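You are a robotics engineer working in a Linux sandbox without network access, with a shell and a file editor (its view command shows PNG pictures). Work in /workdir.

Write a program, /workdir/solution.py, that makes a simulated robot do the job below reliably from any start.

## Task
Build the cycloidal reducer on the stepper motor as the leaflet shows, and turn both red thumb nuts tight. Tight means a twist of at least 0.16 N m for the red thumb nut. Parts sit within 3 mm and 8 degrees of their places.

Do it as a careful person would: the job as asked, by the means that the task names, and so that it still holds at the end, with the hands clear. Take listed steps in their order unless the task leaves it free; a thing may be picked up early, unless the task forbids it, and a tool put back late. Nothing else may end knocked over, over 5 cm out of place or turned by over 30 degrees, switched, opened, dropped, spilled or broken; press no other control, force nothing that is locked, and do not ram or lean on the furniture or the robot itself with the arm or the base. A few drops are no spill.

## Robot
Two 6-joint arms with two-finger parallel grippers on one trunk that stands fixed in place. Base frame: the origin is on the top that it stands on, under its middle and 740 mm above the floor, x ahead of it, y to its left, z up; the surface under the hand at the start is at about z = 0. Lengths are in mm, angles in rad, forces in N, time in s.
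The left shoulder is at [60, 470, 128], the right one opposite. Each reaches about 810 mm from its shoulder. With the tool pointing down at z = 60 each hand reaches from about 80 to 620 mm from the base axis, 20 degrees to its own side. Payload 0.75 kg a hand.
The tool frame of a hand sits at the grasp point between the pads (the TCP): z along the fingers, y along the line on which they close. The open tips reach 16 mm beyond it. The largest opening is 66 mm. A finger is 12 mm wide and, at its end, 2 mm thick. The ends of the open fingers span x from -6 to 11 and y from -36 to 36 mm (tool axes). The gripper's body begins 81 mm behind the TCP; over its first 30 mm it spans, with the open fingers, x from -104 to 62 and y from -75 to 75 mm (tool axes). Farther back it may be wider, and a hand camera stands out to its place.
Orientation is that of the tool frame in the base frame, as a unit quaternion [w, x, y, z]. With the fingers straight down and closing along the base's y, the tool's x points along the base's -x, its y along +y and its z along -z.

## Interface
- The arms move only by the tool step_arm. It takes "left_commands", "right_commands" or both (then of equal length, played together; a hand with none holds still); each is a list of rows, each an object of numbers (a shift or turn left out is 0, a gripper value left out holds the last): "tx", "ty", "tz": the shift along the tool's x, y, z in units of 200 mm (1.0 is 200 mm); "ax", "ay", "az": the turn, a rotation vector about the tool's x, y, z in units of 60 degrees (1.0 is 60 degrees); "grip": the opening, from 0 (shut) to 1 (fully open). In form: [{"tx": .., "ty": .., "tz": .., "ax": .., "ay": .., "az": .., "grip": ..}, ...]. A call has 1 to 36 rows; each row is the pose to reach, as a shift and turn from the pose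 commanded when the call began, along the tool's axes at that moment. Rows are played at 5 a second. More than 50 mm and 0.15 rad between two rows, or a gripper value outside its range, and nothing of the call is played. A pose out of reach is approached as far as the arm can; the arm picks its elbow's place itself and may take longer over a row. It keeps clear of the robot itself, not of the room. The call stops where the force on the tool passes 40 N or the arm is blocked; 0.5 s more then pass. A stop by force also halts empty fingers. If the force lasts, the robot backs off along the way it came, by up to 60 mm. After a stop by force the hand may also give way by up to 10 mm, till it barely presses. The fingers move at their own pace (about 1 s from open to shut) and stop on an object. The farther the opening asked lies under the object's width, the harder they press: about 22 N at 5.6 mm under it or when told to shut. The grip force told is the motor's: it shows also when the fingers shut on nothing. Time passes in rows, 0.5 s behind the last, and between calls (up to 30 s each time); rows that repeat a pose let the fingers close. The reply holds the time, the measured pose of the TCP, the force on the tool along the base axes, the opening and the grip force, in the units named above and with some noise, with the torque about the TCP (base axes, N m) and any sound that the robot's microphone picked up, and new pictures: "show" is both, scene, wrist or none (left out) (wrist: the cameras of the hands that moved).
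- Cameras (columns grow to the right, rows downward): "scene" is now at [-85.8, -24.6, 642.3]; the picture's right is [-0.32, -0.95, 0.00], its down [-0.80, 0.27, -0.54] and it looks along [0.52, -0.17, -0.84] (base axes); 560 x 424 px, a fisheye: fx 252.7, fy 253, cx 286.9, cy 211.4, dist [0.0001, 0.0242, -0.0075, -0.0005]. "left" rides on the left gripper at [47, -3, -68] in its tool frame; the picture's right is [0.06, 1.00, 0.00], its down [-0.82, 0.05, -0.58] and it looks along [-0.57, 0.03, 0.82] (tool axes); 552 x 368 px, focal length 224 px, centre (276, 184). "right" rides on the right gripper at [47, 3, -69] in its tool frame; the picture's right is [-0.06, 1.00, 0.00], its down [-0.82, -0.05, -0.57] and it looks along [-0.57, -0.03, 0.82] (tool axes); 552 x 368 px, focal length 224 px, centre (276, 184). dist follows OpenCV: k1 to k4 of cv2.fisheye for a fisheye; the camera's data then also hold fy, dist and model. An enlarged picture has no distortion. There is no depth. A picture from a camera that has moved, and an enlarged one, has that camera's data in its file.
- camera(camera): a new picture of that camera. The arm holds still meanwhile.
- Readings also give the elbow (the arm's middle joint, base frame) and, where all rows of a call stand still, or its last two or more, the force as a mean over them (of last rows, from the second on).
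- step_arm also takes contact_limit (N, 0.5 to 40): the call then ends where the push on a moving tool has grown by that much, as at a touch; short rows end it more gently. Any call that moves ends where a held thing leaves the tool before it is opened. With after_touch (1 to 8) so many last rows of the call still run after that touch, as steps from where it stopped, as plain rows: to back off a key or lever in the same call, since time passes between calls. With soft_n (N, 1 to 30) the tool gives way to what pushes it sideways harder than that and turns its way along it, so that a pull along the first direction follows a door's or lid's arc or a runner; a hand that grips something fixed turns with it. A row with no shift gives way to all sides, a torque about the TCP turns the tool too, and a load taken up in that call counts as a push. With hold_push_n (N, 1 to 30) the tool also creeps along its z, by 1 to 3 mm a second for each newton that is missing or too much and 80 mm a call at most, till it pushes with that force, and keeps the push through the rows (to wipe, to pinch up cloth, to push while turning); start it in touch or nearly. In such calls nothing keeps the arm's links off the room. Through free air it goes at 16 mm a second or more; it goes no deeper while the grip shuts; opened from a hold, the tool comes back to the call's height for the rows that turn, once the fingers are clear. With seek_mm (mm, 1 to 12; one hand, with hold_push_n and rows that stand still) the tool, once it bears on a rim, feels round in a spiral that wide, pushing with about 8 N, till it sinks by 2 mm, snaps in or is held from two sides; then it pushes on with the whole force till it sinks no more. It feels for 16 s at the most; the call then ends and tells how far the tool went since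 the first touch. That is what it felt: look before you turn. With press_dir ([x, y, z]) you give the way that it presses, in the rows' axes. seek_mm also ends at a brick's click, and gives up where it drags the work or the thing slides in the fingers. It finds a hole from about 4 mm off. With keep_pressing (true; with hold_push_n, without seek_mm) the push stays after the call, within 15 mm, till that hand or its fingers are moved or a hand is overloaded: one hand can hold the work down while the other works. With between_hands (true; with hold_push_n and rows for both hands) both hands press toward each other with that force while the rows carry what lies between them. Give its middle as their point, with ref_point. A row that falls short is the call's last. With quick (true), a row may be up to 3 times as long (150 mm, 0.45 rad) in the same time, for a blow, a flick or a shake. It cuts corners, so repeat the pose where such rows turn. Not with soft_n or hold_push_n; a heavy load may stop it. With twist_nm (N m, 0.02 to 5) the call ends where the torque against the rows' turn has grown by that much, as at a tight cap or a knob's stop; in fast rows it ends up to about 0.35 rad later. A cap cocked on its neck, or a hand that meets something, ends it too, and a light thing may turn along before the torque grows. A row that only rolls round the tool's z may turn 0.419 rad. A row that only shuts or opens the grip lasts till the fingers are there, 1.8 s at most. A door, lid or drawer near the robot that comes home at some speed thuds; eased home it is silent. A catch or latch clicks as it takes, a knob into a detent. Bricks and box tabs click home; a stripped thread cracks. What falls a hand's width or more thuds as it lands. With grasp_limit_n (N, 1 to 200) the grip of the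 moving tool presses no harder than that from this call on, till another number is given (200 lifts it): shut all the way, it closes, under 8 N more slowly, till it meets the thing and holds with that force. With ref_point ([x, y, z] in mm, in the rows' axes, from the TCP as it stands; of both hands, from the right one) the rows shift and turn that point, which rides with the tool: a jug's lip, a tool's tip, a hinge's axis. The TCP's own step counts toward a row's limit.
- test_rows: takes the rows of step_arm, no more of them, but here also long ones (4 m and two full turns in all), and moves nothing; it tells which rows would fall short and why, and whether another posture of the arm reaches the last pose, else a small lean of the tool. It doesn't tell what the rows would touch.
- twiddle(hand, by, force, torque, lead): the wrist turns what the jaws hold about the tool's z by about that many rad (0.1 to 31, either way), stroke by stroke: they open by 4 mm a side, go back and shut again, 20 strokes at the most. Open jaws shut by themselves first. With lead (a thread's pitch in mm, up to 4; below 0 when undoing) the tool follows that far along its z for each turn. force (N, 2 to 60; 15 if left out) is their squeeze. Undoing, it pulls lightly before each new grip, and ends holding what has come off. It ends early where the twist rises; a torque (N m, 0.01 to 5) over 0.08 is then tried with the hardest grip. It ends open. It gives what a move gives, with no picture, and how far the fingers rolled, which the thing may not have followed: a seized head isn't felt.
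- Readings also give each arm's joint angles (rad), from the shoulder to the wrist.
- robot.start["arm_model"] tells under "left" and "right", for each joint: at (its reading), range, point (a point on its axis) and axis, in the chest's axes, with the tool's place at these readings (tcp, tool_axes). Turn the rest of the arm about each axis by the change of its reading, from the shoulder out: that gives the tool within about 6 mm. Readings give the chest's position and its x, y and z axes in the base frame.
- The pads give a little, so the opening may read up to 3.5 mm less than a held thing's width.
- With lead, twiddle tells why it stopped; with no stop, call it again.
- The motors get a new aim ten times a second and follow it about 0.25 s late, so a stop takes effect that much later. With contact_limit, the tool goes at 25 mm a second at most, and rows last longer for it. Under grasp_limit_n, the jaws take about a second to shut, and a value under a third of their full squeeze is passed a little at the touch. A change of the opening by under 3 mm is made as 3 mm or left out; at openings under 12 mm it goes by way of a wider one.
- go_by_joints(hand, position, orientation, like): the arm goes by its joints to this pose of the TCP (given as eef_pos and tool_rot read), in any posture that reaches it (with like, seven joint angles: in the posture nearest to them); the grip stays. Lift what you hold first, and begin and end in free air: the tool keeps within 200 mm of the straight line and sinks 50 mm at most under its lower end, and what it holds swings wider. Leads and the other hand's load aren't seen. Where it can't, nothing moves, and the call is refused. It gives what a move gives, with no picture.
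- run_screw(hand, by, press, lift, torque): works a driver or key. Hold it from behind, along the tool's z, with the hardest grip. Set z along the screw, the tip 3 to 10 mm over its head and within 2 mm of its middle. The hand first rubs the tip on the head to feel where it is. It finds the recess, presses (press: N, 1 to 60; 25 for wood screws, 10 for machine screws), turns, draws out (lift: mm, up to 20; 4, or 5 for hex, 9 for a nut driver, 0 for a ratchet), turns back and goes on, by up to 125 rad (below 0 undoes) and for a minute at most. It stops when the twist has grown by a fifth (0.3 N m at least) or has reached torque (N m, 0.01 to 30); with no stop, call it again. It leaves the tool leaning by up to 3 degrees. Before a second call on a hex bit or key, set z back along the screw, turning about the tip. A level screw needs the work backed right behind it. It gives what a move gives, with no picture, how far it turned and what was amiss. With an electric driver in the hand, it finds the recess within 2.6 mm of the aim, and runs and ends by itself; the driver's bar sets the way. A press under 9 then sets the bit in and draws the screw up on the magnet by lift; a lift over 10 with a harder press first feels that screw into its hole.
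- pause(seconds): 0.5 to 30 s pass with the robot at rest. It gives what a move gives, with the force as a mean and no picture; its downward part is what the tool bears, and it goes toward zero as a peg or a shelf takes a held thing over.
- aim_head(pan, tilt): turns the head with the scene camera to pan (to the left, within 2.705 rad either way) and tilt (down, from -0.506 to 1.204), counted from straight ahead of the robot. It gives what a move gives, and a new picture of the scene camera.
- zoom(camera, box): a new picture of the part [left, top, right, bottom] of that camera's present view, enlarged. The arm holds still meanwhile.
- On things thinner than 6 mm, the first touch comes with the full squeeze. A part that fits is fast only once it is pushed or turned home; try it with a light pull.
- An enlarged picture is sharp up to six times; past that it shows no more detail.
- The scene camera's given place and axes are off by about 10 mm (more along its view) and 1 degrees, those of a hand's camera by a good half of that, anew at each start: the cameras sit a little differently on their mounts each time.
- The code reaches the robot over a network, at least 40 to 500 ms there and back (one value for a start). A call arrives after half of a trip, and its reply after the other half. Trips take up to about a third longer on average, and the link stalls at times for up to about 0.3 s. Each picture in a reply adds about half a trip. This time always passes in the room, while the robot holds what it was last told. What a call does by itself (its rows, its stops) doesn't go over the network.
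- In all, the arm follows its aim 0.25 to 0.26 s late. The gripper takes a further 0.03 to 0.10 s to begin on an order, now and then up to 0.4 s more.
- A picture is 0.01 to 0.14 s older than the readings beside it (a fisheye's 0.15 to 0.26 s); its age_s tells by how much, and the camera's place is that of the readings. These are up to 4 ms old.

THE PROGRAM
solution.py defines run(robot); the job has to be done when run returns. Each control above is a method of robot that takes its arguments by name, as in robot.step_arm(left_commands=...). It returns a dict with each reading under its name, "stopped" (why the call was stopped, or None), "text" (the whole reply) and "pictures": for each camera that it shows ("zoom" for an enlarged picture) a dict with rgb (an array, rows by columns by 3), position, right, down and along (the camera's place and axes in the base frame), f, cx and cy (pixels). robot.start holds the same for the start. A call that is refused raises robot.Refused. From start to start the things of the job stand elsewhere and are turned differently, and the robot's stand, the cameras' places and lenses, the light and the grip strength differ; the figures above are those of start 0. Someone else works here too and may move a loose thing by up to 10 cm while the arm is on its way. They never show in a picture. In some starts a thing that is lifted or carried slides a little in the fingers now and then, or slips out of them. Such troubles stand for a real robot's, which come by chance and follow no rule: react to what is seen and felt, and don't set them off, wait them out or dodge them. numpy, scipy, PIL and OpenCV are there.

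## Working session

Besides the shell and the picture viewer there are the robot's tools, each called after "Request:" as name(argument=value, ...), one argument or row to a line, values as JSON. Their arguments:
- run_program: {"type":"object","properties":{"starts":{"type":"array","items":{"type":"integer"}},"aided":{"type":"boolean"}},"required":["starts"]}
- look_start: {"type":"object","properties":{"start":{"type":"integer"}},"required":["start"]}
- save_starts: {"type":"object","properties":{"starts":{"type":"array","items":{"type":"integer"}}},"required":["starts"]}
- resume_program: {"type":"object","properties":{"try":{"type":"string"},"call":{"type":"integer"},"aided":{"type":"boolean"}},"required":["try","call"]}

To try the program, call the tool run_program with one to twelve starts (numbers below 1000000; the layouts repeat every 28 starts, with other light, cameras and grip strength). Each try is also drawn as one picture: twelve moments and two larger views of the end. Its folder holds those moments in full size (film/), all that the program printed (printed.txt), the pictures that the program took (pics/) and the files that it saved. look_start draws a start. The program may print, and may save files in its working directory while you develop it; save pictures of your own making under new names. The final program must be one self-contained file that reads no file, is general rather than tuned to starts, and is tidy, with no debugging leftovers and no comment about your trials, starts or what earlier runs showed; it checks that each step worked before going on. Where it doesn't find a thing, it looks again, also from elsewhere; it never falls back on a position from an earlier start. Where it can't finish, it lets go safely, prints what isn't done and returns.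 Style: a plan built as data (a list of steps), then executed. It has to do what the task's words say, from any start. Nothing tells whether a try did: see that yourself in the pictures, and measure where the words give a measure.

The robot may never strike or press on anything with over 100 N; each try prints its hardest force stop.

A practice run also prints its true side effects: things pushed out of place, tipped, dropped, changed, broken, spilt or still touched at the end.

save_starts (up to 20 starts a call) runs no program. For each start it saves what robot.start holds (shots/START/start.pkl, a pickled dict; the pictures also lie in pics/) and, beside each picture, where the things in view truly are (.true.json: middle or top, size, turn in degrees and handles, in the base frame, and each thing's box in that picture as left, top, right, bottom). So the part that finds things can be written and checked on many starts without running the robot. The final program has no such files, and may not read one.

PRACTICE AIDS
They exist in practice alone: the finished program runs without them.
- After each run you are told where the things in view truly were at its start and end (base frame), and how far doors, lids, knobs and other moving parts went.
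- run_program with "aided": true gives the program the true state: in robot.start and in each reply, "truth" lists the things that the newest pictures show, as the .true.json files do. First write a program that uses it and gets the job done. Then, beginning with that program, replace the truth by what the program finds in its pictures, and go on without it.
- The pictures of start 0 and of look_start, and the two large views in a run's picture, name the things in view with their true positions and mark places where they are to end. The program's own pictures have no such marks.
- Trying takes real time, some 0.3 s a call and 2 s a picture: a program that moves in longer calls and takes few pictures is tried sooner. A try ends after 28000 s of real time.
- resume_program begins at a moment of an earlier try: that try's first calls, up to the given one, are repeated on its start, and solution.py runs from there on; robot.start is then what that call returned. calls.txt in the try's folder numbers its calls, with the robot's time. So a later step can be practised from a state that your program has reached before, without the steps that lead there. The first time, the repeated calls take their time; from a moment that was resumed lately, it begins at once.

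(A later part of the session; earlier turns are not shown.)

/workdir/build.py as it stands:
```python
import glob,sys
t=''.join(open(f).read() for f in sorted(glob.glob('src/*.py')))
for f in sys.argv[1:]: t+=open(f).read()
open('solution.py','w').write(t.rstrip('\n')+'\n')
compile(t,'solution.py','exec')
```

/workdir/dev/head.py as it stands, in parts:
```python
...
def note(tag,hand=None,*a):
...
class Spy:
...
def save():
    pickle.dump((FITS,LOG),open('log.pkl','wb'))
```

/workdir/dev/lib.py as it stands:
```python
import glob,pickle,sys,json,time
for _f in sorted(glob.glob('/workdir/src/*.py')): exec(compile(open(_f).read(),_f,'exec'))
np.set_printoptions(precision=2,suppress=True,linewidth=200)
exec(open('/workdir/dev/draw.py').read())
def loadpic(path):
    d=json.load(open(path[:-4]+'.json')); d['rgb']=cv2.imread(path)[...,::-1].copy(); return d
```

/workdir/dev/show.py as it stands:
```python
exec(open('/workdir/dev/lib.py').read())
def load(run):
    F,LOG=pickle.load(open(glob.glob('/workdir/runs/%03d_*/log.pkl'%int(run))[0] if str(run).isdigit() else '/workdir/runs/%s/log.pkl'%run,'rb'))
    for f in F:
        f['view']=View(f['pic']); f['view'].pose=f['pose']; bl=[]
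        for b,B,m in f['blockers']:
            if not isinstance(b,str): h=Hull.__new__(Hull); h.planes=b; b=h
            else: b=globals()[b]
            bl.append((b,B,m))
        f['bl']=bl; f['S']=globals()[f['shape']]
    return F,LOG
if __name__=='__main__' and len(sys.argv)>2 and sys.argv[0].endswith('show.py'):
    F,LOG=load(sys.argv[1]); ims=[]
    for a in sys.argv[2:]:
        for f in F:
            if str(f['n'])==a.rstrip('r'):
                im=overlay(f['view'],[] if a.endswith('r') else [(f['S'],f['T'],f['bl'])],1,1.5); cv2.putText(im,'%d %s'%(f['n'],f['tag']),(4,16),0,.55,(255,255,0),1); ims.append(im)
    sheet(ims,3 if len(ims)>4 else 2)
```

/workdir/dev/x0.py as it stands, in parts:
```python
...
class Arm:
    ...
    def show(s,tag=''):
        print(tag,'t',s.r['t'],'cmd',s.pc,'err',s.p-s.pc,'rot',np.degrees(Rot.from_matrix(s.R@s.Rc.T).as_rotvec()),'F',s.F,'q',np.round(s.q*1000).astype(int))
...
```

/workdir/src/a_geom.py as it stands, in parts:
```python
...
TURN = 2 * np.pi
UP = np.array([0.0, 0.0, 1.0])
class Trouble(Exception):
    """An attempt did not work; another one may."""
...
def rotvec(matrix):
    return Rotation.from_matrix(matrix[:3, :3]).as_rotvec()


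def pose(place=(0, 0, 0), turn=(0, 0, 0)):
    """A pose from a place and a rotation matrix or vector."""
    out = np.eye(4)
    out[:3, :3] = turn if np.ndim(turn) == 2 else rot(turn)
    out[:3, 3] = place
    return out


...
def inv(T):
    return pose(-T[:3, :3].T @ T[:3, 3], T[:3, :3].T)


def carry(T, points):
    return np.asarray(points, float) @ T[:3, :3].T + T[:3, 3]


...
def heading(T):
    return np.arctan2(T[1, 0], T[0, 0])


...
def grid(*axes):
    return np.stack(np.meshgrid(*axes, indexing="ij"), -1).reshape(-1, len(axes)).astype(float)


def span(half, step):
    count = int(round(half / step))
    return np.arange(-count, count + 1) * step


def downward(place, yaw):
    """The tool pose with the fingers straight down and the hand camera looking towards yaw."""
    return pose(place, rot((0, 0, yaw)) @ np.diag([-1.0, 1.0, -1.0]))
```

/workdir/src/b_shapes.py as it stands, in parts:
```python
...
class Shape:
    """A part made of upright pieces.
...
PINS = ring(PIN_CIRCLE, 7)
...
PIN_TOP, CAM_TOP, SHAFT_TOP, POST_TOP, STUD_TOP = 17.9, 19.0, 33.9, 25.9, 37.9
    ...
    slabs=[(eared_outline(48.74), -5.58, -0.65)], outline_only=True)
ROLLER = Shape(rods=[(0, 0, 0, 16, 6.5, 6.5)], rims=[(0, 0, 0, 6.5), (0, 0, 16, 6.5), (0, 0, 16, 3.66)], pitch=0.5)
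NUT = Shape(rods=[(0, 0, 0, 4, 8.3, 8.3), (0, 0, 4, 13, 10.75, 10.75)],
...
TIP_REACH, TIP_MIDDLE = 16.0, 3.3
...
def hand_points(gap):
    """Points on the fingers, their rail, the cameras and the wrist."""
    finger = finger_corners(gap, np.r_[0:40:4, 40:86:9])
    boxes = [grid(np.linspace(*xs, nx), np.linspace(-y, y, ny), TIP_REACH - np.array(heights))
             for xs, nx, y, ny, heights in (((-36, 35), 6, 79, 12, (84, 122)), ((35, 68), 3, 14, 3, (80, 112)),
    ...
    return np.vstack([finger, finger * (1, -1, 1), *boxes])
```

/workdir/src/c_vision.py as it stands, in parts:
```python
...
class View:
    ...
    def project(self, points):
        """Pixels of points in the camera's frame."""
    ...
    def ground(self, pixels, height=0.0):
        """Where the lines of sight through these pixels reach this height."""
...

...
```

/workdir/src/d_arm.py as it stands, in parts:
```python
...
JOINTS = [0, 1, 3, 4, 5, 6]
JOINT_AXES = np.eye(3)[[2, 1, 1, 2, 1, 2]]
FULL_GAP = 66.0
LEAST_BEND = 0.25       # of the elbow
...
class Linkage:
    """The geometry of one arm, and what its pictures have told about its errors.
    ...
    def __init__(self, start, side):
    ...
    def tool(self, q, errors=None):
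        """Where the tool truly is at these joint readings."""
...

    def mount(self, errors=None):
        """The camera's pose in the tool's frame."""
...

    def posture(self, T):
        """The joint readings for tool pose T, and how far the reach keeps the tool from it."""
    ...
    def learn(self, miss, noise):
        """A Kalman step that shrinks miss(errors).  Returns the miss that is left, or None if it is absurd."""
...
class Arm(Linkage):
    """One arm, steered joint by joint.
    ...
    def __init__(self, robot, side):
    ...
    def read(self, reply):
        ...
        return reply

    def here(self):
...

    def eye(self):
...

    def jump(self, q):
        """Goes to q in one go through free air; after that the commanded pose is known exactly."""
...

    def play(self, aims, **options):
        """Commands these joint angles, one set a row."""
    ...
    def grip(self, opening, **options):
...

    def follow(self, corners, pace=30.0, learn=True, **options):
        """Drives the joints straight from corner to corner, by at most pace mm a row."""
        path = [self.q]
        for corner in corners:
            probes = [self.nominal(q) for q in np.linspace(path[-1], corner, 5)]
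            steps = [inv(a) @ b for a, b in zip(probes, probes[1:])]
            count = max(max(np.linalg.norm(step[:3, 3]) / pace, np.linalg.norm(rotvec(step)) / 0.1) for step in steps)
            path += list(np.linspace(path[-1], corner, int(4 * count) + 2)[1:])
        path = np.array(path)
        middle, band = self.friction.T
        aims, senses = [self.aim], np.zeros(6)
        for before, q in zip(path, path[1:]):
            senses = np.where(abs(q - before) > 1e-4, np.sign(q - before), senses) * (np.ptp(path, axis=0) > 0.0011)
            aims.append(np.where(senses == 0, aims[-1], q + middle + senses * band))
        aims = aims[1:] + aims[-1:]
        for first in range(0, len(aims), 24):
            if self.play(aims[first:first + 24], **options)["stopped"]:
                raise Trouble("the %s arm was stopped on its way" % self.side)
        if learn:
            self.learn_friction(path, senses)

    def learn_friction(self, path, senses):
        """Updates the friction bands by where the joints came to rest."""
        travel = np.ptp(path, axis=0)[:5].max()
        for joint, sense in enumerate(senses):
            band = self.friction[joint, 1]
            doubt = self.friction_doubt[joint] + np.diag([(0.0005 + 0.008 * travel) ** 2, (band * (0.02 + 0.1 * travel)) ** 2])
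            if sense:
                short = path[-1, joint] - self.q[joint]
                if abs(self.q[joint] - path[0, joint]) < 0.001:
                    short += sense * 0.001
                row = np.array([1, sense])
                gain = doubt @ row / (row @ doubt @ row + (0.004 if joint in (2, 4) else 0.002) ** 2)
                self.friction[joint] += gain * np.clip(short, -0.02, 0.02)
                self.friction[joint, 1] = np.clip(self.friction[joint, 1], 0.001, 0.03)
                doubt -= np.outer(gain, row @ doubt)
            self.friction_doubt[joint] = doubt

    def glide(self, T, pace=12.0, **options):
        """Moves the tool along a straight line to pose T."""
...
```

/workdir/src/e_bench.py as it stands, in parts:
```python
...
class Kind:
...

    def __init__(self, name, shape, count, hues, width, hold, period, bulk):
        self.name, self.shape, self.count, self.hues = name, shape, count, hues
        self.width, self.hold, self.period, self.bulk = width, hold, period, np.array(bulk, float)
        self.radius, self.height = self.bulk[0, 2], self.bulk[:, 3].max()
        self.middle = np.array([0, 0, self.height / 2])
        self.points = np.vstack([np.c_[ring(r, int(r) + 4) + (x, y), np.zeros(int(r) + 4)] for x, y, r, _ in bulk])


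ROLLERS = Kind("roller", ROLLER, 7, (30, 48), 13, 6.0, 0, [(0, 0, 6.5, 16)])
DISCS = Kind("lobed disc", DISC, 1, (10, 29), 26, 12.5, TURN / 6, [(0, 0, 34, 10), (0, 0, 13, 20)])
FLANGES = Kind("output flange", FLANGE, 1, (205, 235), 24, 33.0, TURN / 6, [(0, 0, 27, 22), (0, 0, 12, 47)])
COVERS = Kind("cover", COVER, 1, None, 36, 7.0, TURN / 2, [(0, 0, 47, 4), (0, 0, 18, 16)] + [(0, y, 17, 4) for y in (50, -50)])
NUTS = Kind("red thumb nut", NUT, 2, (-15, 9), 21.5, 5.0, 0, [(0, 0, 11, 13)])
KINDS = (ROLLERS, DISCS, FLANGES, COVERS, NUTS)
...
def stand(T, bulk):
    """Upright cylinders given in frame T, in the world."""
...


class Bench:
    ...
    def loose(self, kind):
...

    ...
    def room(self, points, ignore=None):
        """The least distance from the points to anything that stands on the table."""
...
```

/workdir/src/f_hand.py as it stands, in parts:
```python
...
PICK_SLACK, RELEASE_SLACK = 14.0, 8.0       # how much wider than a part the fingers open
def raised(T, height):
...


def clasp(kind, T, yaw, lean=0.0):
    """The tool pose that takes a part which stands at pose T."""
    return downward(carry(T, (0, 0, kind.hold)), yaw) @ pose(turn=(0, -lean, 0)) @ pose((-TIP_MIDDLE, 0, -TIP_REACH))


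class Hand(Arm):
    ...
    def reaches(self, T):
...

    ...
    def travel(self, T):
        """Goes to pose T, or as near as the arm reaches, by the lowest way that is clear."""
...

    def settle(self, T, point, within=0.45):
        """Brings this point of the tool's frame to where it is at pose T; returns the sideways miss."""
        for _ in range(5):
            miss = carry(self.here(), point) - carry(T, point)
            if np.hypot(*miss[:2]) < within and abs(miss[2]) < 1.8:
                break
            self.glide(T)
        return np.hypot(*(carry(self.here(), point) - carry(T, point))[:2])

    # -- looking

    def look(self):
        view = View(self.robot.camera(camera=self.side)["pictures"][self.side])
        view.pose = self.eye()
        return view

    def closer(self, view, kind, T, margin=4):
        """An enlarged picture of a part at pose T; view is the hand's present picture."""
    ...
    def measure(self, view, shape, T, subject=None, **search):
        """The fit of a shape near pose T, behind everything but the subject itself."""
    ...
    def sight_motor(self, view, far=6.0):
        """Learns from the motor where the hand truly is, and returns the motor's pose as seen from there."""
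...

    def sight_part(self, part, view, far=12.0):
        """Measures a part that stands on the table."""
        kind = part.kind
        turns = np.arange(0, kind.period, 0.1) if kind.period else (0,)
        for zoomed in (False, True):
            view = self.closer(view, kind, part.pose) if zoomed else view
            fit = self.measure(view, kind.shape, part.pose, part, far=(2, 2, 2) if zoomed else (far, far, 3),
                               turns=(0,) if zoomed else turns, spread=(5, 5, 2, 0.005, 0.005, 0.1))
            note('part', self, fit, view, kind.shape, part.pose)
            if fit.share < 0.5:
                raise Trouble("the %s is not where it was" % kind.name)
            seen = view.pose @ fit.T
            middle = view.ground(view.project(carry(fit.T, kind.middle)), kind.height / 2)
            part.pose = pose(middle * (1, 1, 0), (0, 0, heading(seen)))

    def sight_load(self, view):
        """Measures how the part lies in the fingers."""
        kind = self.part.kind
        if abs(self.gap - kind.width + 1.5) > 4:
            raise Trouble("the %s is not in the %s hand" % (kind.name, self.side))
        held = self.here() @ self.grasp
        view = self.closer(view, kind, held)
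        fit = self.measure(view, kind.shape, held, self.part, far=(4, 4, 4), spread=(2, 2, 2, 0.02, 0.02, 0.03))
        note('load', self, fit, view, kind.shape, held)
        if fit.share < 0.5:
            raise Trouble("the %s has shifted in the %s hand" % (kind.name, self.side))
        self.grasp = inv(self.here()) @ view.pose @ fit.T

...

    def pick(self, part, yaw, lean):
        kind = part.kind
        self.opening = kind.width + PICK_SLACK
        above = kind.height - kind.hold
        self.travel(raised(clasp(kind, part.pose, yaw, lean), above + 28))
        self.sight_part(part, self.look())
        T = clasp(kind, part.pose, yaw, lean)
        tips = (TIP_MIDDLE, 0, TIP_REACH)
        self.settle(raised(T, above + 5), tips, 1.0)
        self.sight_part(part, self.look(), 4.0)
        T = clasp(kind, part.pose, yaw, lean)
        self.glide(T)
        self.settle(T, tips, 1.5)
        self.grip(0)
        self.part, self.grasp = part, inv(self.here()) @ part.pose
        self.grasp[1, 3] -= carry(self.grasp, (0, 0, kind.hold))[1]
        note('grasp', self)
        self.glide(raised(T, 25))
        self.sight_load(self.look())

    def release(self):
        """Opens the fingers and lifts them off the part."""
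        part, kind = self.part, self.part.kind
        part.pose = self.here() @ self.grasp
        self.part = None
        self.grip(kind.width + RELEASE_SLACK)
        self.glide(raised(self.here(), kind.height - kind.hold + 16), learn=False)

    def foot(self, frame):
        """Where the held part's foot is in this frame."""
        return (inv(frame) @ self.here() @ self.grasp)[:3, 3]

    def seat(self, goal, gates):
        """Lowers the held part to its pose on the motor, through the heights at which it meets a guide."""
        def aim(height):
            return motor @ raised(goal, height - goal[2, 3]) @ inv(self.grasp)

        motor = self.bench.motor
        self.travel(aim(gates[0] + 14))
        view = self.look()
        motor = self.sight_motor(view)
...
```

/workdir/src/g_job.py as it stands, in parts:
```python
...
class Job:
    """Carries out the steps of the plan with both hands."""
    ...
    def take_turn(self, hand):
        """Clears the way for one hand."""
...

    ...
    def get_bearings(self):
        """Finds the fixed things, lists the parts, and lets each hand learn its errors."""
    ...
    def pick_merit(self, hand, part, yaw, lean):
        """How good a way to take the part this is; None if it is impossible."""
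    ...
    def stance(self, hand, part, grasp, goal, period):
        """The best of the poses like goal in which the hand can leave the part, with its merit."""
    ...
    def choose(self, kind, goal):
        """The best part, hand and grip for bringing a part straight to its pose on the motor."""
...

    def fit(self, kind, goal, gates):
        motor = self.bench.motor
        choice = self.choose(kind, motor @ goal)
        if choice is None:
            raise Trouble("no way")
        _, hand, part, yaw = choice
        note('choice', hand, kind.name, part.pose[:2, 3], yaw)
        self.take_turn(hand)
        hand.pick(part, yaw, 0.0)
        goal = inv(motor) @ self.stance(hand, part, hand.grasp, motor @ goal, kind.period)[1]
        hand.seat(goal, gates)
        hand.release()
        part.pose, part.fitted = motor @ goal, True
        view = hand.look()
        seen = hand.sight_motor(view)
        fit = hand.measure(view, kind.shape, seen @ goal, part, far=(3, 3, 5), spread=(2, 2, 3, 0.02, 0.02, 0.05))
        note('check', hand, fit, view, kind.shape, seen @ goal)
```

View /workdir/pics/m.png

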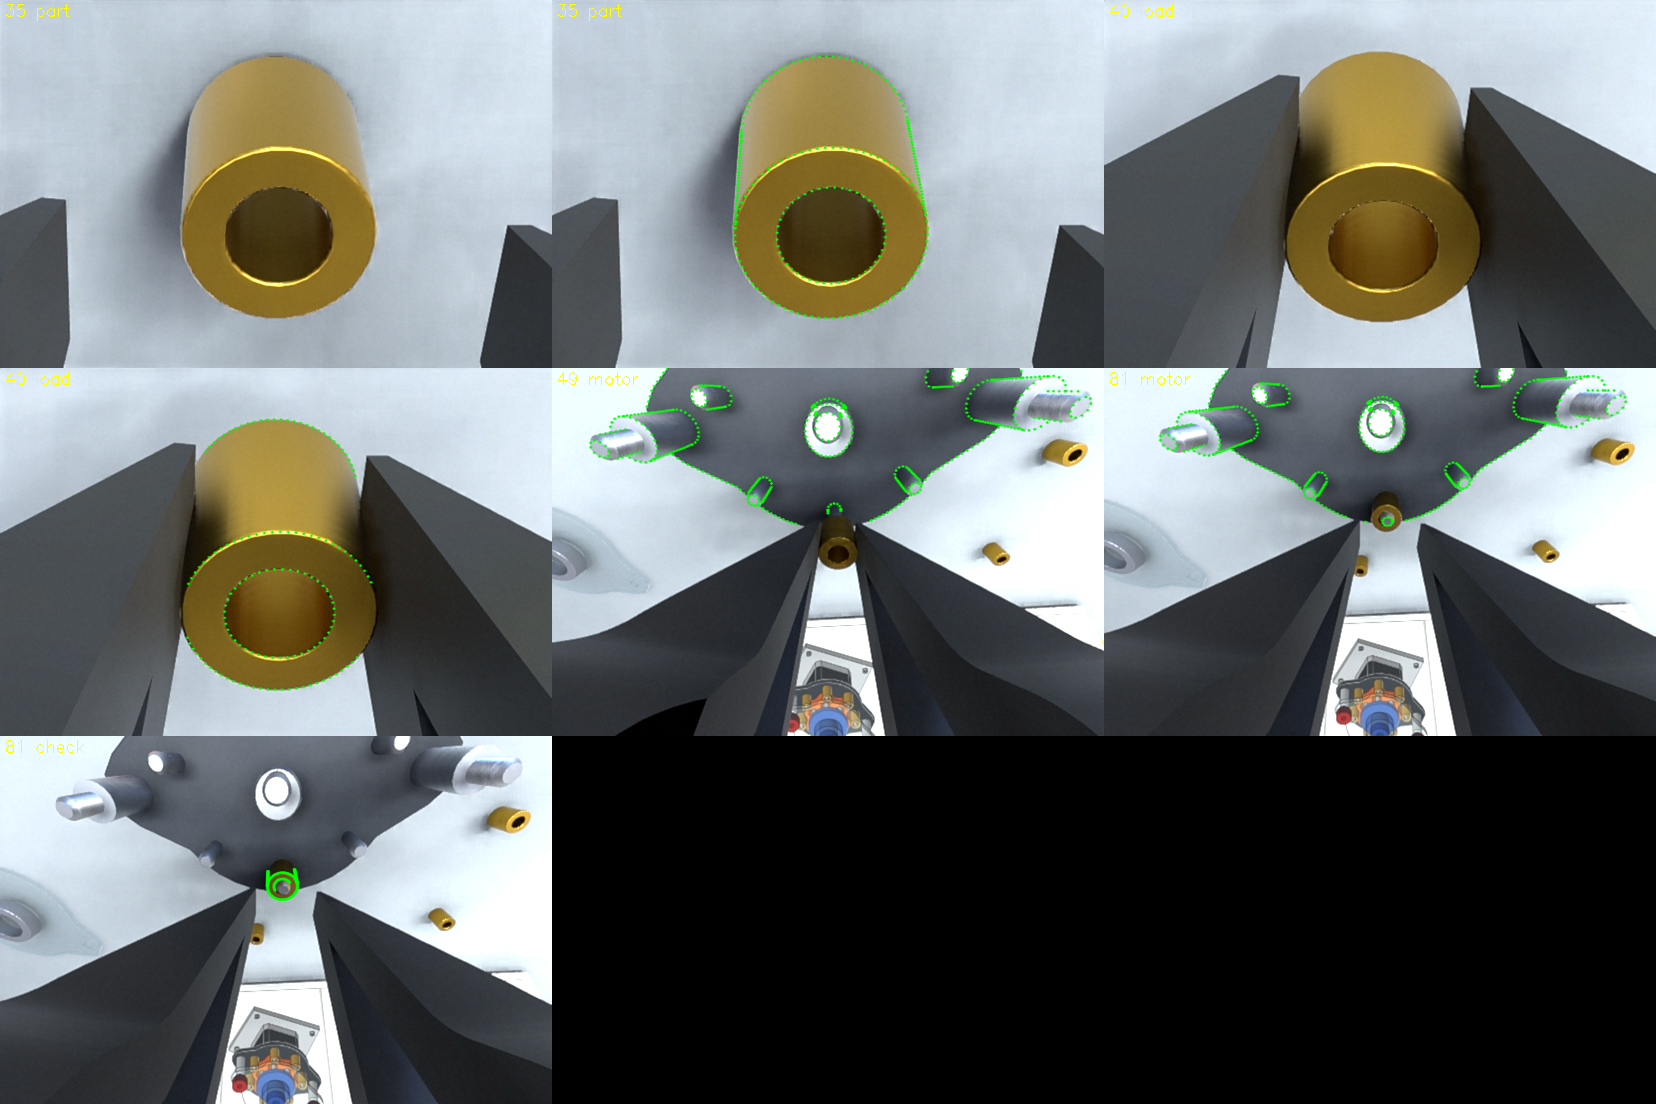

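```bash
cd /workdir; cat > dev/t17.py <<'E'
exec(open('/workdir/dev/show.py').read())
F,LOG=load(sys.argv[1]); a,b=int(sys.argv[2]),int(sys.argv[3])
L={s:Linkage(LOG[0][2],s) for s in('left','right')}; cmd={}; last={}
for n,(name,kw,r) in enumerate(LOG):
    if name=='go_by_joints':
        w,x,y,z=kw['orientation']; cmd[kw['hand']]=pose(kw['position'],Rotation.from_quat([x,y,z,w]).as_matrix())
    if name=='step_arm':
        s='left' if 'left_commands' in kw else 'right'; row=kw[s+'_commands'][-1]
        cmd[s]=cmd[s]@pose(200*np.array([row['tx'],row['ty'],row['tz']]),np.pi/3*np.array([row['ax'],row['ay'],row['az']]))
        aim=L[s].posture(cmd[s])[0]; q=np.array(r[s+'_joint angles'])[JOINTS]*L[s].signs
        if a<=n<=b: print(n,s[0],len(kw[s+'_commands']),'dAim',np.round((aim-last[s][0])*1e3).astype(int),'dq',np.round((q-last[s][1])*1e3).astype(int),'lead',np.round((aim-q)*1e3).astype(int),'Tq',r[s+'_wrist_torque'])
        last[s]=(aim,q)
E
python3 dev/t17.py 12 44 78;  python3 dev/t17.py 12 122 135
```

```text
44 l 2 dAim [ -3 -17  33  12 -38 -11] dq [  0   0  30  12 -34 -13] lead [ -5 -24   0   3  -5  -7] Tq [0.07, 0.02, -0.09]
45 l 2 dAim [-2 -2  1  0 -2  8] dq [ 0  0  1  0 -4  0] lead [ -7 -25   1   3  -2   2] Tq [0.05, 0.06, 0.03]
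46 l 2 dAim [-2 -1  0  0  0  2] dq [-2  0  0  0  0  0] lead [ -7 -27   1   3  -2   4] Tq [-0.16, 0.05, 0.0]
47 l 2 dAim [ 0 -1  1  0  0  1] dq [-2  0  4  0 -2  0] lead [ -5 -27  -2   3   0   5] Tq [0.07, 0.09, 0.06]
48 l 2 dAim [  0  -1 -15   0   4   1] dq [-1  0  0  4  4  0] lead [ -4 -28 -17  -1  -1   6] Tq [0.05, 0.08, 0.0]
50 l 2 dAim [ 7  0 -2 -2 -4  0] dq [ 0  0 -2  0 -2  0] lead [  4 -28 -17  -3  -2   6] Tq [0.06, 0.02, 0.03]
51 l 2 dAim [  2  24  35  -2 -24   0] dq [  0   4  11  -4 -17   0] lead [ 6 -9  7 -1 -9  6] Tq [0.15, 0.03, 0.04]
52 l 2 dAim [ 0  2  7  4 -9  0] dq [ 0 -2  3  0 -4  2] lead [  6  -5  11   3 -14   4] Tq [0.25, 0.06, 0.1]
53 l 2 dAim [  0 -25 -42   0  36   0] dq [  1   0 -17   0  26   2] lead [  5 -30 -14   2  -3   2] Tq [0.05, 0.06, 0.08]
54 l 2 dAim [  0  -1  16   1  -4 -10] dq [ 0  0  3  0 -3  0] lead [  5 -31  -2   3  -5  -8] Tq [0.05, 0.06, -0.09]
55 l 2 dAim [ 0 -1  0  1  0 -2] dq [0 0 0 0 0 0] lead [  5 -32  -2   4  -5 -10] Tq [-0.03, 0.02, -0.04]
56 l 2 dAim [ 0 -1  0  1  0 -1] dq [0 0 0 0 0 0] lead [  5 -33  -2   5  -5 -11] Tq [-0.04, 0.04, -0.02]
57 l 2 dAim [ 0 -1  0  1  0 -1] dq [  0  -2   4   4  -7 -11] lead [  5 -31  -6   1   1  -1] Tq [0.07, 0.11, -0.1]
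59 l 2 dAim [  0   0 -16  -5   6  14] dq [  2   0 -13  -2  16   9] lead [  3 -31  -8  -2  -9   3] Tq [-0.03, -0.1, 0.03]
60 l 2 dAim [-10   0  16   0  -5   0] dq [  0   0  13   0 -14   0] lead [ -7 -31  -5  -2   0   3] Tq [0.09, -0.05, 0.05]
61 l 2 dAim [ -1   0 -14   0   4   0] dq [-2  0  0 -4  5  0] lead [ -7 -31 -20   2  -1   3] Tq [0.02, 0.09, 0.07]
62 l 2 dAim [ 0  0 -1  4  0  0] dq [-1 -1 -7  0  2  0] lead [ -6 -30 -14   6  -3   3] Tq [-0.07, 0.07, 0.06]
63 l 2 dAim [ 0  0 14  1 -3  0] dq [ 0  0  3  7 -6  0] lead [ -6 -30  -3   1   0   3] Tq [-0.04, -0.07, 0.07]
64 l 2 dAim [  0  24  19  -5 -23   0] dq [  0   1  16  -7 -21   2] lead [-6 -8  1  2 -2  1] Tq [0.11, 0.01, 0.08]
65 l 2 dAim [  0   2   7   4  -9 -11] dq [ 0  0  0  0 -1  0] lead [ -6  -6   8   7 -10 -10] Tq [0.15, 0.16, -0.06]
66 l 2 dAim [  0   0 -41   0  35   0] dq [  0   7 -19   6  29   0] lead [ -6 -13 -14   1  -4  -9] Tq [0.0, 0.06, -0.05]
67 l 2 dAim [  0 -26  14  -5  -3  -1] dq [ 0 -1  0 -6 -5  0] lead [ -6 -38   0   2  -2 -11] Tq [0.1, -0.05, -0.05]
68 l 2 dAim [ 0 -3  1  5  3 -1] dq [  0  -6   3   7   4 -11] lead [ -6 -36  -2  -1  -3  -1] Tq [-0.06, 0.06, -0.07]
69 l 2 dAim [  0   0 -14  -5  -3  13] dq [ 0 -1  0 -3 -6  9] lead [ -6 -35 -16  -2   0   4] Tq [0.11, -0.06, 0.08]
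70 l 2 dAim [0 0 0 0 3 0] dq [ 0 -2  0  0 -1  0] lead [ -6 -33 -17  -2   4   4] Tq [0.09, -0.03, 0.06]
72 l 2 dAim [12 22  0  0  0  0] dq [ 5  0 -2 -4  5  4] lead [  2 -11 -15   1  -1   0] Tq [0.0, -0.06, -0.02]
73 l 2 dAim [-11   3   0   4   0 -11] dq [-4  2  0  4  0 -6] lead [ -5 -10 -15   2  -1  -5] Tq [0.01, 0.07, -0.07]
74 l 2 dAim [10  1  0 -4  0 11] dq [0 0 0 0 0 0] lead [  5  -9 -15  -2  -1   6] Tq [0.07, 0.07, 0.08]
75 l 2 dAim [ 1  1  0 -1  0  1] dq [ 0  3 -1  0  2  2] lead [  7 -12 -14  -3  -3   5] Tq [-0.02, -0.11, 0.08]
76 l 2 dAim [  1 -24  14  -1  -3   0] dq [4 0 1 0 0 4] lead [  4 -36  -1  -3  -6   1] Tq [-0.03, -0.11, 0.08]
77 l 2 dAim [-11  28  20   0 -25 -11] dq [ -2   0  23  -2 -32  -4] lead [-5 -8 -4 -2  2 -7] Tq [0.07, 0.05, -0.09]
78 l 3 dAim [  0   9  30   0 -39   0] dq [  0   7  32   0 -38  -2] lead [-5 -7 -6 -2  1 -5] Tq [0.05, 0.1, -0.06]
122 r 3 dAim [-13  34  19  10 -23  15] dq [ -5  28  28  14 -33  12] lead [ -4  -7 -10  -1   6   2] Tq [-0.07, 0.05, 0.07]
123 r 2 dAim [  0 -21 -22  -5   9 -16] dq [  0   0 -19  -4  19 -10] lead [ -4 -28 -13  -2  -4  -5] Tq [-0.06, 0.09, -0.1]
124 r 2 dAim [ 0 -6 20  0 -7  0] dq [ -2  -7  19  -2 -12   0] lead [ -2 -27 -13   0   1  -5] Tq [0.11, -0.04, -0.09]
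125 r 2 dAim [  8  -2 -15   3   4   0] dq [ 0  0 -7  0  2 -2] lead [  6 -29 -21   3   3  -3] Tq [-0.14, -0.02, -0.1]
126 r 2 dAim [ 2 -2 -1  1  0  9] dq [ 4  0 -2  0  1  2] lead [  4 -30 -20   4   2   4] Tq [0.14, 0.03, 0.1]
128 r 2 dAim [-9 -1  0  0  0  0] dq [ 0  0 -1  0  0  0] lead [ -5 -32 -19   4   2   4] Tq [0.01, 0.05, 0.1]
129 r 2 dAim [-1 -1  0  0  0  0] dq [0 0 0 0 0 0] lead [ -6 -33 -19   4   2   4] Tq [0.07, 0.05, 0.06]
130 r 2 dAim [-1 -1  0  0  0  0] dq [ 0 -2 -4  0  6  0] lead [ -7 -32 -15   4  -4   4] Tq [0.11, 0.01, 0.1]
131 r 2 dAim [-1 -1 13  0 -3  0] dq [-5  0  5  4 -9  0] lead [ -3 -33  -7   0   2   4] Tq [0.1, -0.01, 0.0]
132 r 2 dAim [11 -1  0 -4  4  0] dq [ 3 -4  9 -4 -2  3] lead [  5 -30 -16   1   9   1] Tq [-0.05, 0.08, 0.09]
133 r 2 dAim [  0  22  24   0 -28  -8] dq [  0   0  12  -1 -19   0] lead [ 5 -8 -4  2  0 -7] Tq [-0.07, 0.1, -0.06]
134 r 2 dAim [ 0  1  8  4 -9  0] dq [ 4  4  4  0 -4  0] lead [  1 -11   1   5  -6  -7] Tq [-0.1, -0.02, -0.05]
135 r 3 dAim [-10   4  28   0 -32   0] dq [ -4   2  31   7 -36  -7] lead [-5 -9 -3 -1 -1 -1] Tq [-0.12, -0.01, -0.1]
```

```bash
cd /workdir; cat > dev/x6.py <<'E'
def run(robot):
    robot=Spy(robot); a=Arm(robot,'left')
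    a.jump(a.posture(downward((300,60,140),0))[0]); a.opening=12
    for wig in (0,0.08):
        for j,st,n in ((4,.003,6),(3,.003,4),(2,.004,8),(1,.005,8)):
            base=a.aim.copy(); q0=a.q.copy(); rows=[]
            for k in list(range(1,n+1))+list(range(n-1,-1,-1)):
                aim=base.copy(); aim[j]+=st*k
                a.play([aim+(0,0,0,0,0,wig),aim,aim]); rows.append(a.q-q0)
            rows=np.round(np.array(rows)*1e3).astype(int)
            print('wig',wig,'joint',j,'step',st)
            for i in range(6):
                if np.ptp(rows[:,i])>1: print('  ',i,' '.join(map(str,rows[:,i])))
E
python3 build.py dev/head.py dev/x6.py
```

```text
(no output)
```

Request:
run_program(
  starts=[9],
)

```text
start 9: the program ran to its end; ended at 135 s after 105 calls; force stops 0; side effects: none; picture: runs/013_start9/film.png
truly, at the start (base frame, mm): roller middle [315.0, 164.0, 8.0], turned 89.0 degrees; roller middle [392.0, 150.0, 8.0], turned 25.0 degrees; roller middle [323.0, 280.0, 8.0], turned -32.0 degrees; roller middle [398.0, -7.0, 8.0], turned -94.0 degrees; lobed disc middle [181.0, -66.0, 10.0], turned 9.0 degrees; output flange middle [80.0, -216.0, 24.0], turned 2.0 degrees; cover middle [369.0, -215.0, 8.0], turned 49.0 degrees; red thumb nut middle [297.0, -326.0, 7.0], turned -19.0 degrees; red thumb nut middle [173.0, 2.0, 7.0], turned 78.0 degrees; leaflet middle [566.0, 53.0, 133.0], turned -89.0 degrees; brass thumb nut middle [265.0, 375.0, 7.0], turned 90.0 degrees; brass thumb nut middle [205.0, 375.0, 7.0], turned 90.0 degrees; toothed rack middle [270.0, 476.0, 16.0], turned 86.0 degrees; cover plate middle [355.0, 475.0, 9.0], turned -2.0 degrees; toothed rack middle [194.0, 475.0, 16.0], turned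 -87.0 degrees
truly, at the end (base frame, mm): roller middle [315.0, 164.0, 8.0], turned 89.0 degrees; roller middle [392.0, 150.0, 8.0], turned 25.0 degrees; roller middle [323.0, 280.0, 8.0], turned -32.0 degrees; roller middle [398.0, -7.0, 8.0], turned -94.0 degrees; lobed disc middle [181.0, -66.0, 10.0], turned 9.0 degrees; output flange middle [80.0, -216.0, 24.0], turned 2.0 degrees; cover middle [369.0, -215.0, 8.0], turned 49.0 degrees; red thumb nut middle [297.0, -326.0, 7.0], turned -19.0 degrees; red thumb nut middle [173.0, 2.0, 7.0], turned 78.0 degrees; leaflet middle [566.0, 53.0, 133.0], turned -89.0 degrees; brass thumb nut middle [265.0, 375.0, 7.0], turned 90.0 degrees; brass thumb nut middle [205.0, 375.0, 7.0], turned 90.0 degrees; toothed rack middle [270.0, 476.0, 16.0], turned 86.0 degrees; cover plate middle [355.0, 475.0, 9.0], turned -2.0 degrees
wig 0 joint 4 step 0.003
   1 0 0 0 2 2 2 2 2 2 2 3 3
   3 0 4 4 2 2 2 2 2 0 0 0 0
   4 -11 -4 1 1 5 5 7 7 0 0 -9 -9
wig 0 joint 3 step 0.003
   2 0 2 2 2 2 2 2 2
   3 0 5 5 5 5 5 5 5
   4 0 -4 -2 -2 -2 -2 -2 -2
wig 0 joint 2 step 0.004
   1 0 0 0 0 0 0 2 2 2 2 2 2 2 2 2 2
   2 4 4 11 11 14 21 21 28 28 26 25 25 19 19 14 0
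   3 0 0 0 -1 -1 -1 -1 -3 -3 -3 -3 -3 -3 -3 -3 -3
   4 4 2 -3 0 -2 -3 -2 -2 2 2 5 5 -7 0 4 9
wig 0 joint 1 step 0.005
   0 0 -2 0 0 0 0 -2 0 0 0 0 0 0 0 0 0
   1 0 4 7 7 18 19 28 28 30 30 30 30 28 26 23 14
   2 0 0 0 2 2 2 2 2 2 2 2 2 2 2 2 2
   3 0 0 0 0 0 0 0 0 0 -3 -3 -3 2 2 0 0
   4 -11 -9 -11 -14 -7 -14 -7 -12 -7 -5 -9 -9 -9 -9 -7 -11
wig 0.08 joint 4 step 0.003
   1 -2 -2 -2 -2 -3 -3 -3 -3 -3 -5 -5 -5
   3 0 0 0 2 -2 -2 -2 -2 0 2 0 0
   4 6 6 16 14 16 23 20 18 13 11 9 0
   5 4 6 4 0 2 6 0 7 4 2 -1 4
wig 0.08 joint 3 step 0.003
   1 0 0 0 -2 -2 -2 -2 -2
   3 0 3 9 12 10 7 3 0
   4 4 -1 6 4 4 2 4 -3
   5 0 -4 -2 -2 0 -4 0 -4
wig 0.08 joint 2 step 0.004
   1 0 -2 -2 -2 -2 -2 -2 -2 -2 -2 -3 -3 -3 -3 -3 -3
   2 7 7 7 9 16 21 23 29 29 29 29 28 24 19 12 10
   3 -3 -2 -2 0 0 0 0 -2 -2 0 2 0 2 2 2 2
   4 -4 7 5 5 5 9 5 5 2 2 7 3 3 3 9 3
   5 2 4 6 0 2 7 2 4 4 4 0 0 -1 2 4 4
wig 0.08 joint 1 step 0.005
   0 0 0 0 0 0 0 0 -2 0 0 0 0 0 0 0 0
   1 0 0 3 10 10 17 21 26 26 26 26 24 22 19 15 8
   2 0 -1 -3 -3 -3 -3 -3 -3 -3 -3 -3 -3 -3 -3 -3 -3
   3 0 -4 -5 -4 0 0 0 -4 0 -2 -2 -2 -2 -2 -4 -2
   4 -1 0 4 -3 -1 -3 -1 0 0 0 -1 -1 4 0 0 -1
   5 0 -2 5 2 -2 -2 0 -2 2 3 0 -4 -4 -4 -2 0
```

```bash
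cd /workdir
python3 - <<'E'
s=open('src/b_shapes.py').read()
s=s.replace("ROLLER = Shape(rods=[(0, 0, 0, 16, 6.5, 6.5)], rims=[(0, 0, 0, 6.5), (0, 0, 16, 6.5), (0, 0, 16, 3.66)], pitch=0.5)",
"ROLLER = Shape(rods=[(0, 0, 0.3, 15.7, 6.5, 6.5)], rims=[(0, 0, 0.3, 6.5), (0, 0, 15.7, 6.5), (0, 0, 15.7, 3.6)], pitch=0.5)")
open('src/b_shapes.py','w').write(s)

s=open('src/d_arm.py').read()
s=s.replace('''            aims.append(np.where(senses == 0, aims[-1], q + middle + senses * band))''','''            aims.append(np.where((senses == 0) & STICKY, aims[-1], q + middle + senses * band))''')
s=s.replace('''FULL_GAP = 66.0''','''STICKY = np.array([True, True, True, False, False, True])       # joints that rest while their command does
FULL_GAP = 66.0''')
s=s.replace('''            if sense:
                short = path[-1, joint] - self.q[joint]
                if abs(self.q[joint] - path[0, joint]) < 0.001:''','''            if sense or not STICKY[joint]:
                short = path[-1, joint] - self.q[joint]
                if STICKY[joint] and abs(self.q[joint] - path[0, joint]) < 0.001:''')
s=s.replace("(0.004 if joint in (2, 4) else 0.002) ** 2","0.003 ** 2")
s+='''
    def plunge(self, point, target, depth):
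        """Sends a point of the tool's frame through the target and on by depth, as exactly as the arm can.

        The wrist aims it, and the shoulder alone lowers it; the stickier joints stay as they are.
        """
        q, used = self.q.copy(), [1, 3, 4]
        for _ in range(2):
            now = carry(self.tool(q), point)
            jacobian = np.array([carry(self.tool(q + 1e-4 * np.eye(6)[joint]), point) - now for joint in used]).T / 1e-4
            q[used] += np.linalg.solve(jacobian, target - now)
        aimed = np.r_[q[0], self.q[1], q[2:]]
        q[1] -= depth / jacobian[2, 0]
        self.follow([aimed, q], pace=6.0, learn=False)
'''
open('src/d_arm.py','w').write(s)

s=open('src/e_bench.py').read()
s=s.replace('''    def __init__(self, name, shape, count, hues, width, hold, period, bulk):
''','''    def __init__(self, name, shape, count, hues, width, hold, period, bulk, offset=TIP_MIDDLE - 0.8):
        self.offset = offset
''')
s=s.replace("[(0, 0, 11, 13)])","[(0, 0, 11, 13)], offset=0.0)")
open('src/e_bench.py','w').write(s)

s=open('src/f_hand.py').read()
s=s.replace("pose((-TIP_MIDDLE, 0, -TIP_REACH))","pose((-kind.offset, 0, -TIP_REACH))")
a=s.index("    def settle("); b=s.index("    # -- looking")
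s=s[:a]+'''    def settle(self, T, within=1.5):
        """Glides to pose T, again if the joints leave the tool too far from it."""
        for _ in range(4):
            self.glide(T)
            if np.linalg.norm(self.here()[:3, 3] - T[:3, 3]) < within:
                break

'''+s[b:]
a=s.index("    def sight_part("); b=s.index("    def sight_load(")
s=s[:a]+'''    def sight_part(self, part, far, turn_known=True):
        """Measures a part that stands on the table, which also tells how high the hand is."""
        kind, view = part.kind, self.look()
        turns = (0,) if turn_known or not kind.period else np.arange(0, kind.period, 0.08)
        for zoomed in (False, True):
            view = self.closer(view, kind, part.pose) if zoomed else view
            fit = self.measure(view, kind.shape, part.pose, part, far=(2, 2, 3) if zoomed else (far, far, 3),
                               turns=turns, spread=(5, 5, 3, 0.005, 0.005, 0.05))
            note('part', self, fit, view, kind.shape, part.pose)
            if fit.share < 0.5:
                raise Trouble("the %s is not where it was" % kind.name)
            if zoomed:
                in_camera = inv(self.eye()) @ view.pose
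                self.learn(lambda errors: (self.tool(self.q, errors) @ self.mount(errors) @ in_camera @ fit.T)[2, 3:],
                           np.eye(1) * (4 * fit.covariance[2, 2] + 1.5 ** 2))
                view.pose = self.eye() @ in_camera
            middle = view.ground(view.project(carry(fit.T, kind.middle)), kind.height / 2)
            part.pose = pose(middle * (1, 1, 0), (0, 0, heading(view.pose @ fit.T)))

    def sight_pins(self, part):
        """Looks under the flange's plate from the side, to tell how its pins stand."""
        body, options = hand_points(FULL_GAP), []
        for yaw in np.arange(16) * TURN / 16:
            T = downward(part.pose[:3, 3] + 10 * UP, yaw) @ pose(turn=(0, -0.6, 0)) @ pose((0, 0, -115))
            sight = np.linspace(part.middle(), carry(T, self.mount()[:3, 3]), 10)
            if self.reaches(T) and self.bench.room(carry(T, body)) > 16:
                options.append((min(self.bench.room(sight, part), 25) - 2 * abs(self.posture(T)[0] - self.q).sum(), T))
        if not options:
            raise Trouble("there is no side view of the flange")
        self.opening = FULL_GAP
        self.travel(max(options, key=lambda option: option[0])[1])
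        self.sight_part(part, 14.0, turn_known=False)

'''+s[b:]
a=s.index("    def pick(")
s=s[:a]+'''    def pick(self, part, yaw, lean):
        kind = part.kind
        if kind is FLANGES:
            self.sight_pins(part)
        self.opening = kind.width + PICK_SLACK
        above = kind.height - kind.hold
        self.travel(raised(clasp(kind, part.pose, yaw, lean), above + 28))
        self.sight_part(part, 14.0, turn_known=kind is FLANGES)
        self.settle(raised(clasp(kind, part.pose, yaw, lean), above + 6), 2.5)
        self.sight_part(part, 4.0)
        T = clasp(kind, part.pose, yaw, lean)
        self.settle(T)
        self.grip(0)
        self.part, self.grasp = part, inv(self.here()) @ part.pose
        self.grasp[1, 3] -= carry(self.grasp, (0, 0, kind.hold))[1]
        note('grasp', self, self.grasp[:3, 3])
        self.glide(raised(T, 20))
        self.sight_load(self.look())

    def release(self, slack=RELEASE_SLACK):
        """Opens the fingers and lifts them off the part."""
        part, kind = self.part, self.part.kind
        part.pose = self.here() @ self.grasp
        self.part = None
        self.grip(kind.width + slack)
        self.glide(raised(self.here(), kind.height - kind.hold + 16), learn=False)

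    def set_down(self, T):
        """Stands the held part on the table at pose T."""
        part = self.part
        self.travel(raised(T, 15) @ inv(self.grasp))
        self.sight_load(self.look())
        self.settle(raised(T, 4) @ inv(self.grasp), 2.5)
        self.glide(raised(T, -2) @ inv(self.grasp), learn=False)
        note('down', self, self.foot(T))
        self.release(PICK_SLACK)
        part.pose = pose(part.pose[:3, 3] * (1, 1, 0), (0, 0, heading(part.pose)))

    def foot(self, frame):
        """Where the held part's foot is in this frame."""
        return (inv(frame) @ self.here() @ self.grasp)[:3, 3]

    def seat(self, goal, gates):
        """Lowers the held part to its pose on the motor, through the heights at which it meets a guide."""
        def aim(height):
            return motor @ raised(goal, height - goal[2, 3]) @ inv(self.grasp)

        motor = self.bench.motor
        self.travel(aim(gates[0] + 14))
        view = self.look()
        motor = self.sight_motor(view)
        self.sight_load(view)
        for gate in gates:
            for attempt in range(4):
                self.settle(aim(gate + 4), 2.0)
                if gate == gates[0] or attempt:
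                    motor = self.sight_motor(self.look(), 3.0)
                note('gate', self, self.foot(motor) - (*goal[:2, 3], gate), np.degrees(rotvec(inv(motor @ goal) @ self.here() @ self.grasp)))
                self.plunge(self.grasp[:3, 3], carry(motor, (*goal[:2, 3], gate)), 5.0)
                note('down', self, self.foot(motor) - (*goal[:2, 3], gate))
                if self.foot(motor)[2] > gate - 3:
                    self.plunge(self.grasp[:3, 3], carry(motor, (*goal[:2, 3], gate)), 8.0)
                    note('more', self, self.foot(motor) - (*goal[:2, 3], gate))
                if self.foot(motor)[2] < gate - 3:
                    break
            else:
                raise Trouble("the %s does not go on" % self.part.kind.name)
        self.glide(raised(self.here(), goal[2, 3] - 0.5 - self.foot(motor)[2]), learn=False)
        note('seat', self, self.foot(motor) - goal[:3, 3])
'''
open('src/f_hand.py','w').write(s)

s=open('src/g_job.py').read()
a=s.index("    def fit(")
s=s[:a]+'''    def relay(self, kind, goal):
        """Moves a part to a free place from which a hand can bring it straight to the motor."""
        picks = [(self.pick_merit(hand, part, yaw, lean), hand, part, yaw, lean)
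                 for hand in self.hands for part in self.bench.loose(kind)
                 for lean in span(0.6, 0.15) for yaw in np.arange(24) * TURN / 24]
        picks = sorted((pick for pick in picks if pick[0] is not None), key=lambda pick: -pick[0])
        takers = [hand for hand in self.hands if hand.reaches(raised(clasp(kind, goal, 0), 50))]
        for _, hand, part, yaw, lean in picks[:12]:
            grasp = inv(clasp(kind, part.pose, yaw, lean)) @ part.pose
            for spot in self.free_spots(part):
                handy = any(taker.reaches(raised(clasp(kind, spot, turn), 60)) for taker in takers for turn in (0,))
                if handy and self.stance(hand, part, grasp, spot, 0)[0] is not None:
                    note('relay', hand, kind.name, part.pose[:2, 3], yaw, lean, spot[:2, 3])
                    self.take_turn(hand)
                    hand.pick(part, yaw, lean)
                    hand.set_down(self.stance(hand, part, hand.grasp, spot, 0)[1] @ np.eye(4))
                    return
        raise Trouble("no %s can be reached" % kind.name)

    def free_spots(self, part):
        """Places between the arms with room for the part and a hand, best first."""
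        reach = np.hypot(*part.kind.points[:, :2].T).max()
        places = grid(np.arange(120, 400, 15), span(240, 15), [0])
        rooms = np.array([self.bench.room(place[None], part) for place in places]) - reach
        merits = np.minimum(rooms, 50) - abs(places[:, 1]) / 8 - places[:, 0] / 30
        return [pose(places[index]) for index in np.argsort(-merits)[:40] if rooms[index] > 15]

    def fit(self, kind, goal, gates):
        motor = self.bench.motor
        choice = self.choose(kind, motor @ goal)
        if choice is None:
            self.relay(kind, motor @ goal)
            choice = self.choose(kind, motor @ goal)
        if choice is None:
            raise Trouble("no way")
        _, hand, part, yaw = choice
        note('choice', hand, kind.name, part.pose[:2, 3], yaw)
        self.take_turn(hand)
        hand.pick(part, yaw, 0.0)
        goal = inv(motor) @ self.stance(hand, part, hand.grasp, motor @ goal, kind.period)[1]
        hand.seat(goal, gates)
        hand.release()
        part.pose, part.fitted = motor @ goal, True
        view = hand.look()
        seen = hand.sight_motor(view)
        view = hand.closer(view, kind, seen @ goal)
        fit = hand.measure(view, kind.shape, seen @ goal, part, far=(3, 3, 5), spread=(2, 2, 3, 0.02, 0.02, 0.05))
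        note('check', hand, fit, view, kind.shape, seen @ goal)
'''
open('src/g_job.py','w').write(s)
E
cat > dev/x5.py <<'E'
def run(robot):
    robot=Spy(robot); job=Job(robot)
    try:
        job.get_bearings()
        for pin in PINS:
            job.fit(ROLLERS,pose((*pin,0)),[PIN_TOP])
        job.fit(DISCS,pose((3,0,0),(0,0,TURN/12)),[SHAFT_TOP,CAM_TOP])
        job.fit(FLANGES,pose((0,0,3),(0,0,TURN/12)),[17,9.8])
        job.fit(COVERS,pose((0,0,26)),[50,STUD_TOP])
    except Exception:
        import traceback; print(traceback.format_exc()[-900:])
    save()
E
python3 build.py dev/head.py dev/x5.py
```

```text
(no output)
```

Request:
run_program(
  starts=[9],
)

```text
start 9: the program ran to its end; ended at 184 s after 129 calls; force stops 0; side effects: none; picture: runs/014_start9/film.png
truly, at the start (base frame, mm): roller middle [315.0, 164.0, 8.0], turned 89.0 degrees; roller middle [392.0, 150.0, 8.0], turned 25.0 degrees; roller middle [323.0, 280.0, 8.0], turned -32.0 degrees; roller middle [398.0, -7.0, 8.0], turned -94.0 degrees; lobed disc middle [181.0, -66.0, 10.0], turned 9.0 degrees; output flange middle [80.0, -216.0, 24.0], turned 2.0 degrees; cover middle [369.0, -215.0, 8.0], turned 49.0 degrees; red thumb nut middle [297.0, -326.0, 7.0], turned -19.0 degrees; red thumb nut middle [173.0, 2.0, 7.0], turned 78.0 degrees; leaflet middle [566.0, 53.0, 133.0], turned -89.0 degrees; brass thumb nut middle [265.0, 375.0, 7.0], turned 90.0 degrees; brass thumb nut middle [205.0, 375.0, 7.0], turned 90.0 degrees; toothed rack middle [270.0, 476.0, 16.0], turned 86.0 degrees; cover plate middle [355.0, 475.0, 9.0], turned -2.0 degrees; toothed rack middle [194.0, 475.0, 16.0], turned -87.0 degrees
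truly, at the end (base frame, mm): roller middle [195.0, 88.0, 8.0], turned -169.0 degrees; roller middle [245.0, 142.0, 8.0], turned 33.0 degrees; roller middle [246.0, 36.0, 68.0], turned 101.0 degrees; roller middle [398.0, -7.0, 8.0], turned -94.0 degrees; lobed disc middle [181.0, -66.0, 10.0], turned 9.0 degrees; output flange middle [80.0, -216.0, 24.0], turned 2.0 degrees; cover middle [369.0, -215.0, 8.0], turned 49.0 degrees; red thumb nut middle [297.0, -326.0, 7.0], turned -19.0 degrees; red thumb nut middle [173.0, 2.0, 7.0], turned 78.0 degrees; brass thumb nut middle [205.0, 375.0, 7.0], turned 90.0 degrees; toothed rack middle [270.0, 476.0, 16.0], turned 86.0 degrees; toothed rack middle [194.0, 475.0, 16.0], turned -87.0 degrees; leaflet middle [566.0, 53.0, 133.0], turned -89.0 degrees
Traceback (most recent call last):
  File "solution.py", line 1228, in run
    job.fit(ROLLERS,pose((*pin,0)),[PIN_TOP])
    ~~~~~~~^^^^^^^^^^^^^^^^^^^^^^^^^^^^^^^^^^
  File "solution.py", line 1179, in fit
    hand.pick(part, yaw, 0.0)
    ~~~~~~~~~^^^^^^^^^^^^^^^^
  File "solution.py", line 958, in pick
    self.sight_part(part, 14.0, turn_known=kind is FLANGES)
    ~~~~~~~~~~~~~~~^^^^^^^^^^^^^^^^^^^^^^^^^^^^^^^^^^^^^^^^
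  File "solution.py", line 913, in sight_part
    raise Trouble("the %s is not where it was" % kind.name)
<run_path>.Trouble: the roller is not where it was
```

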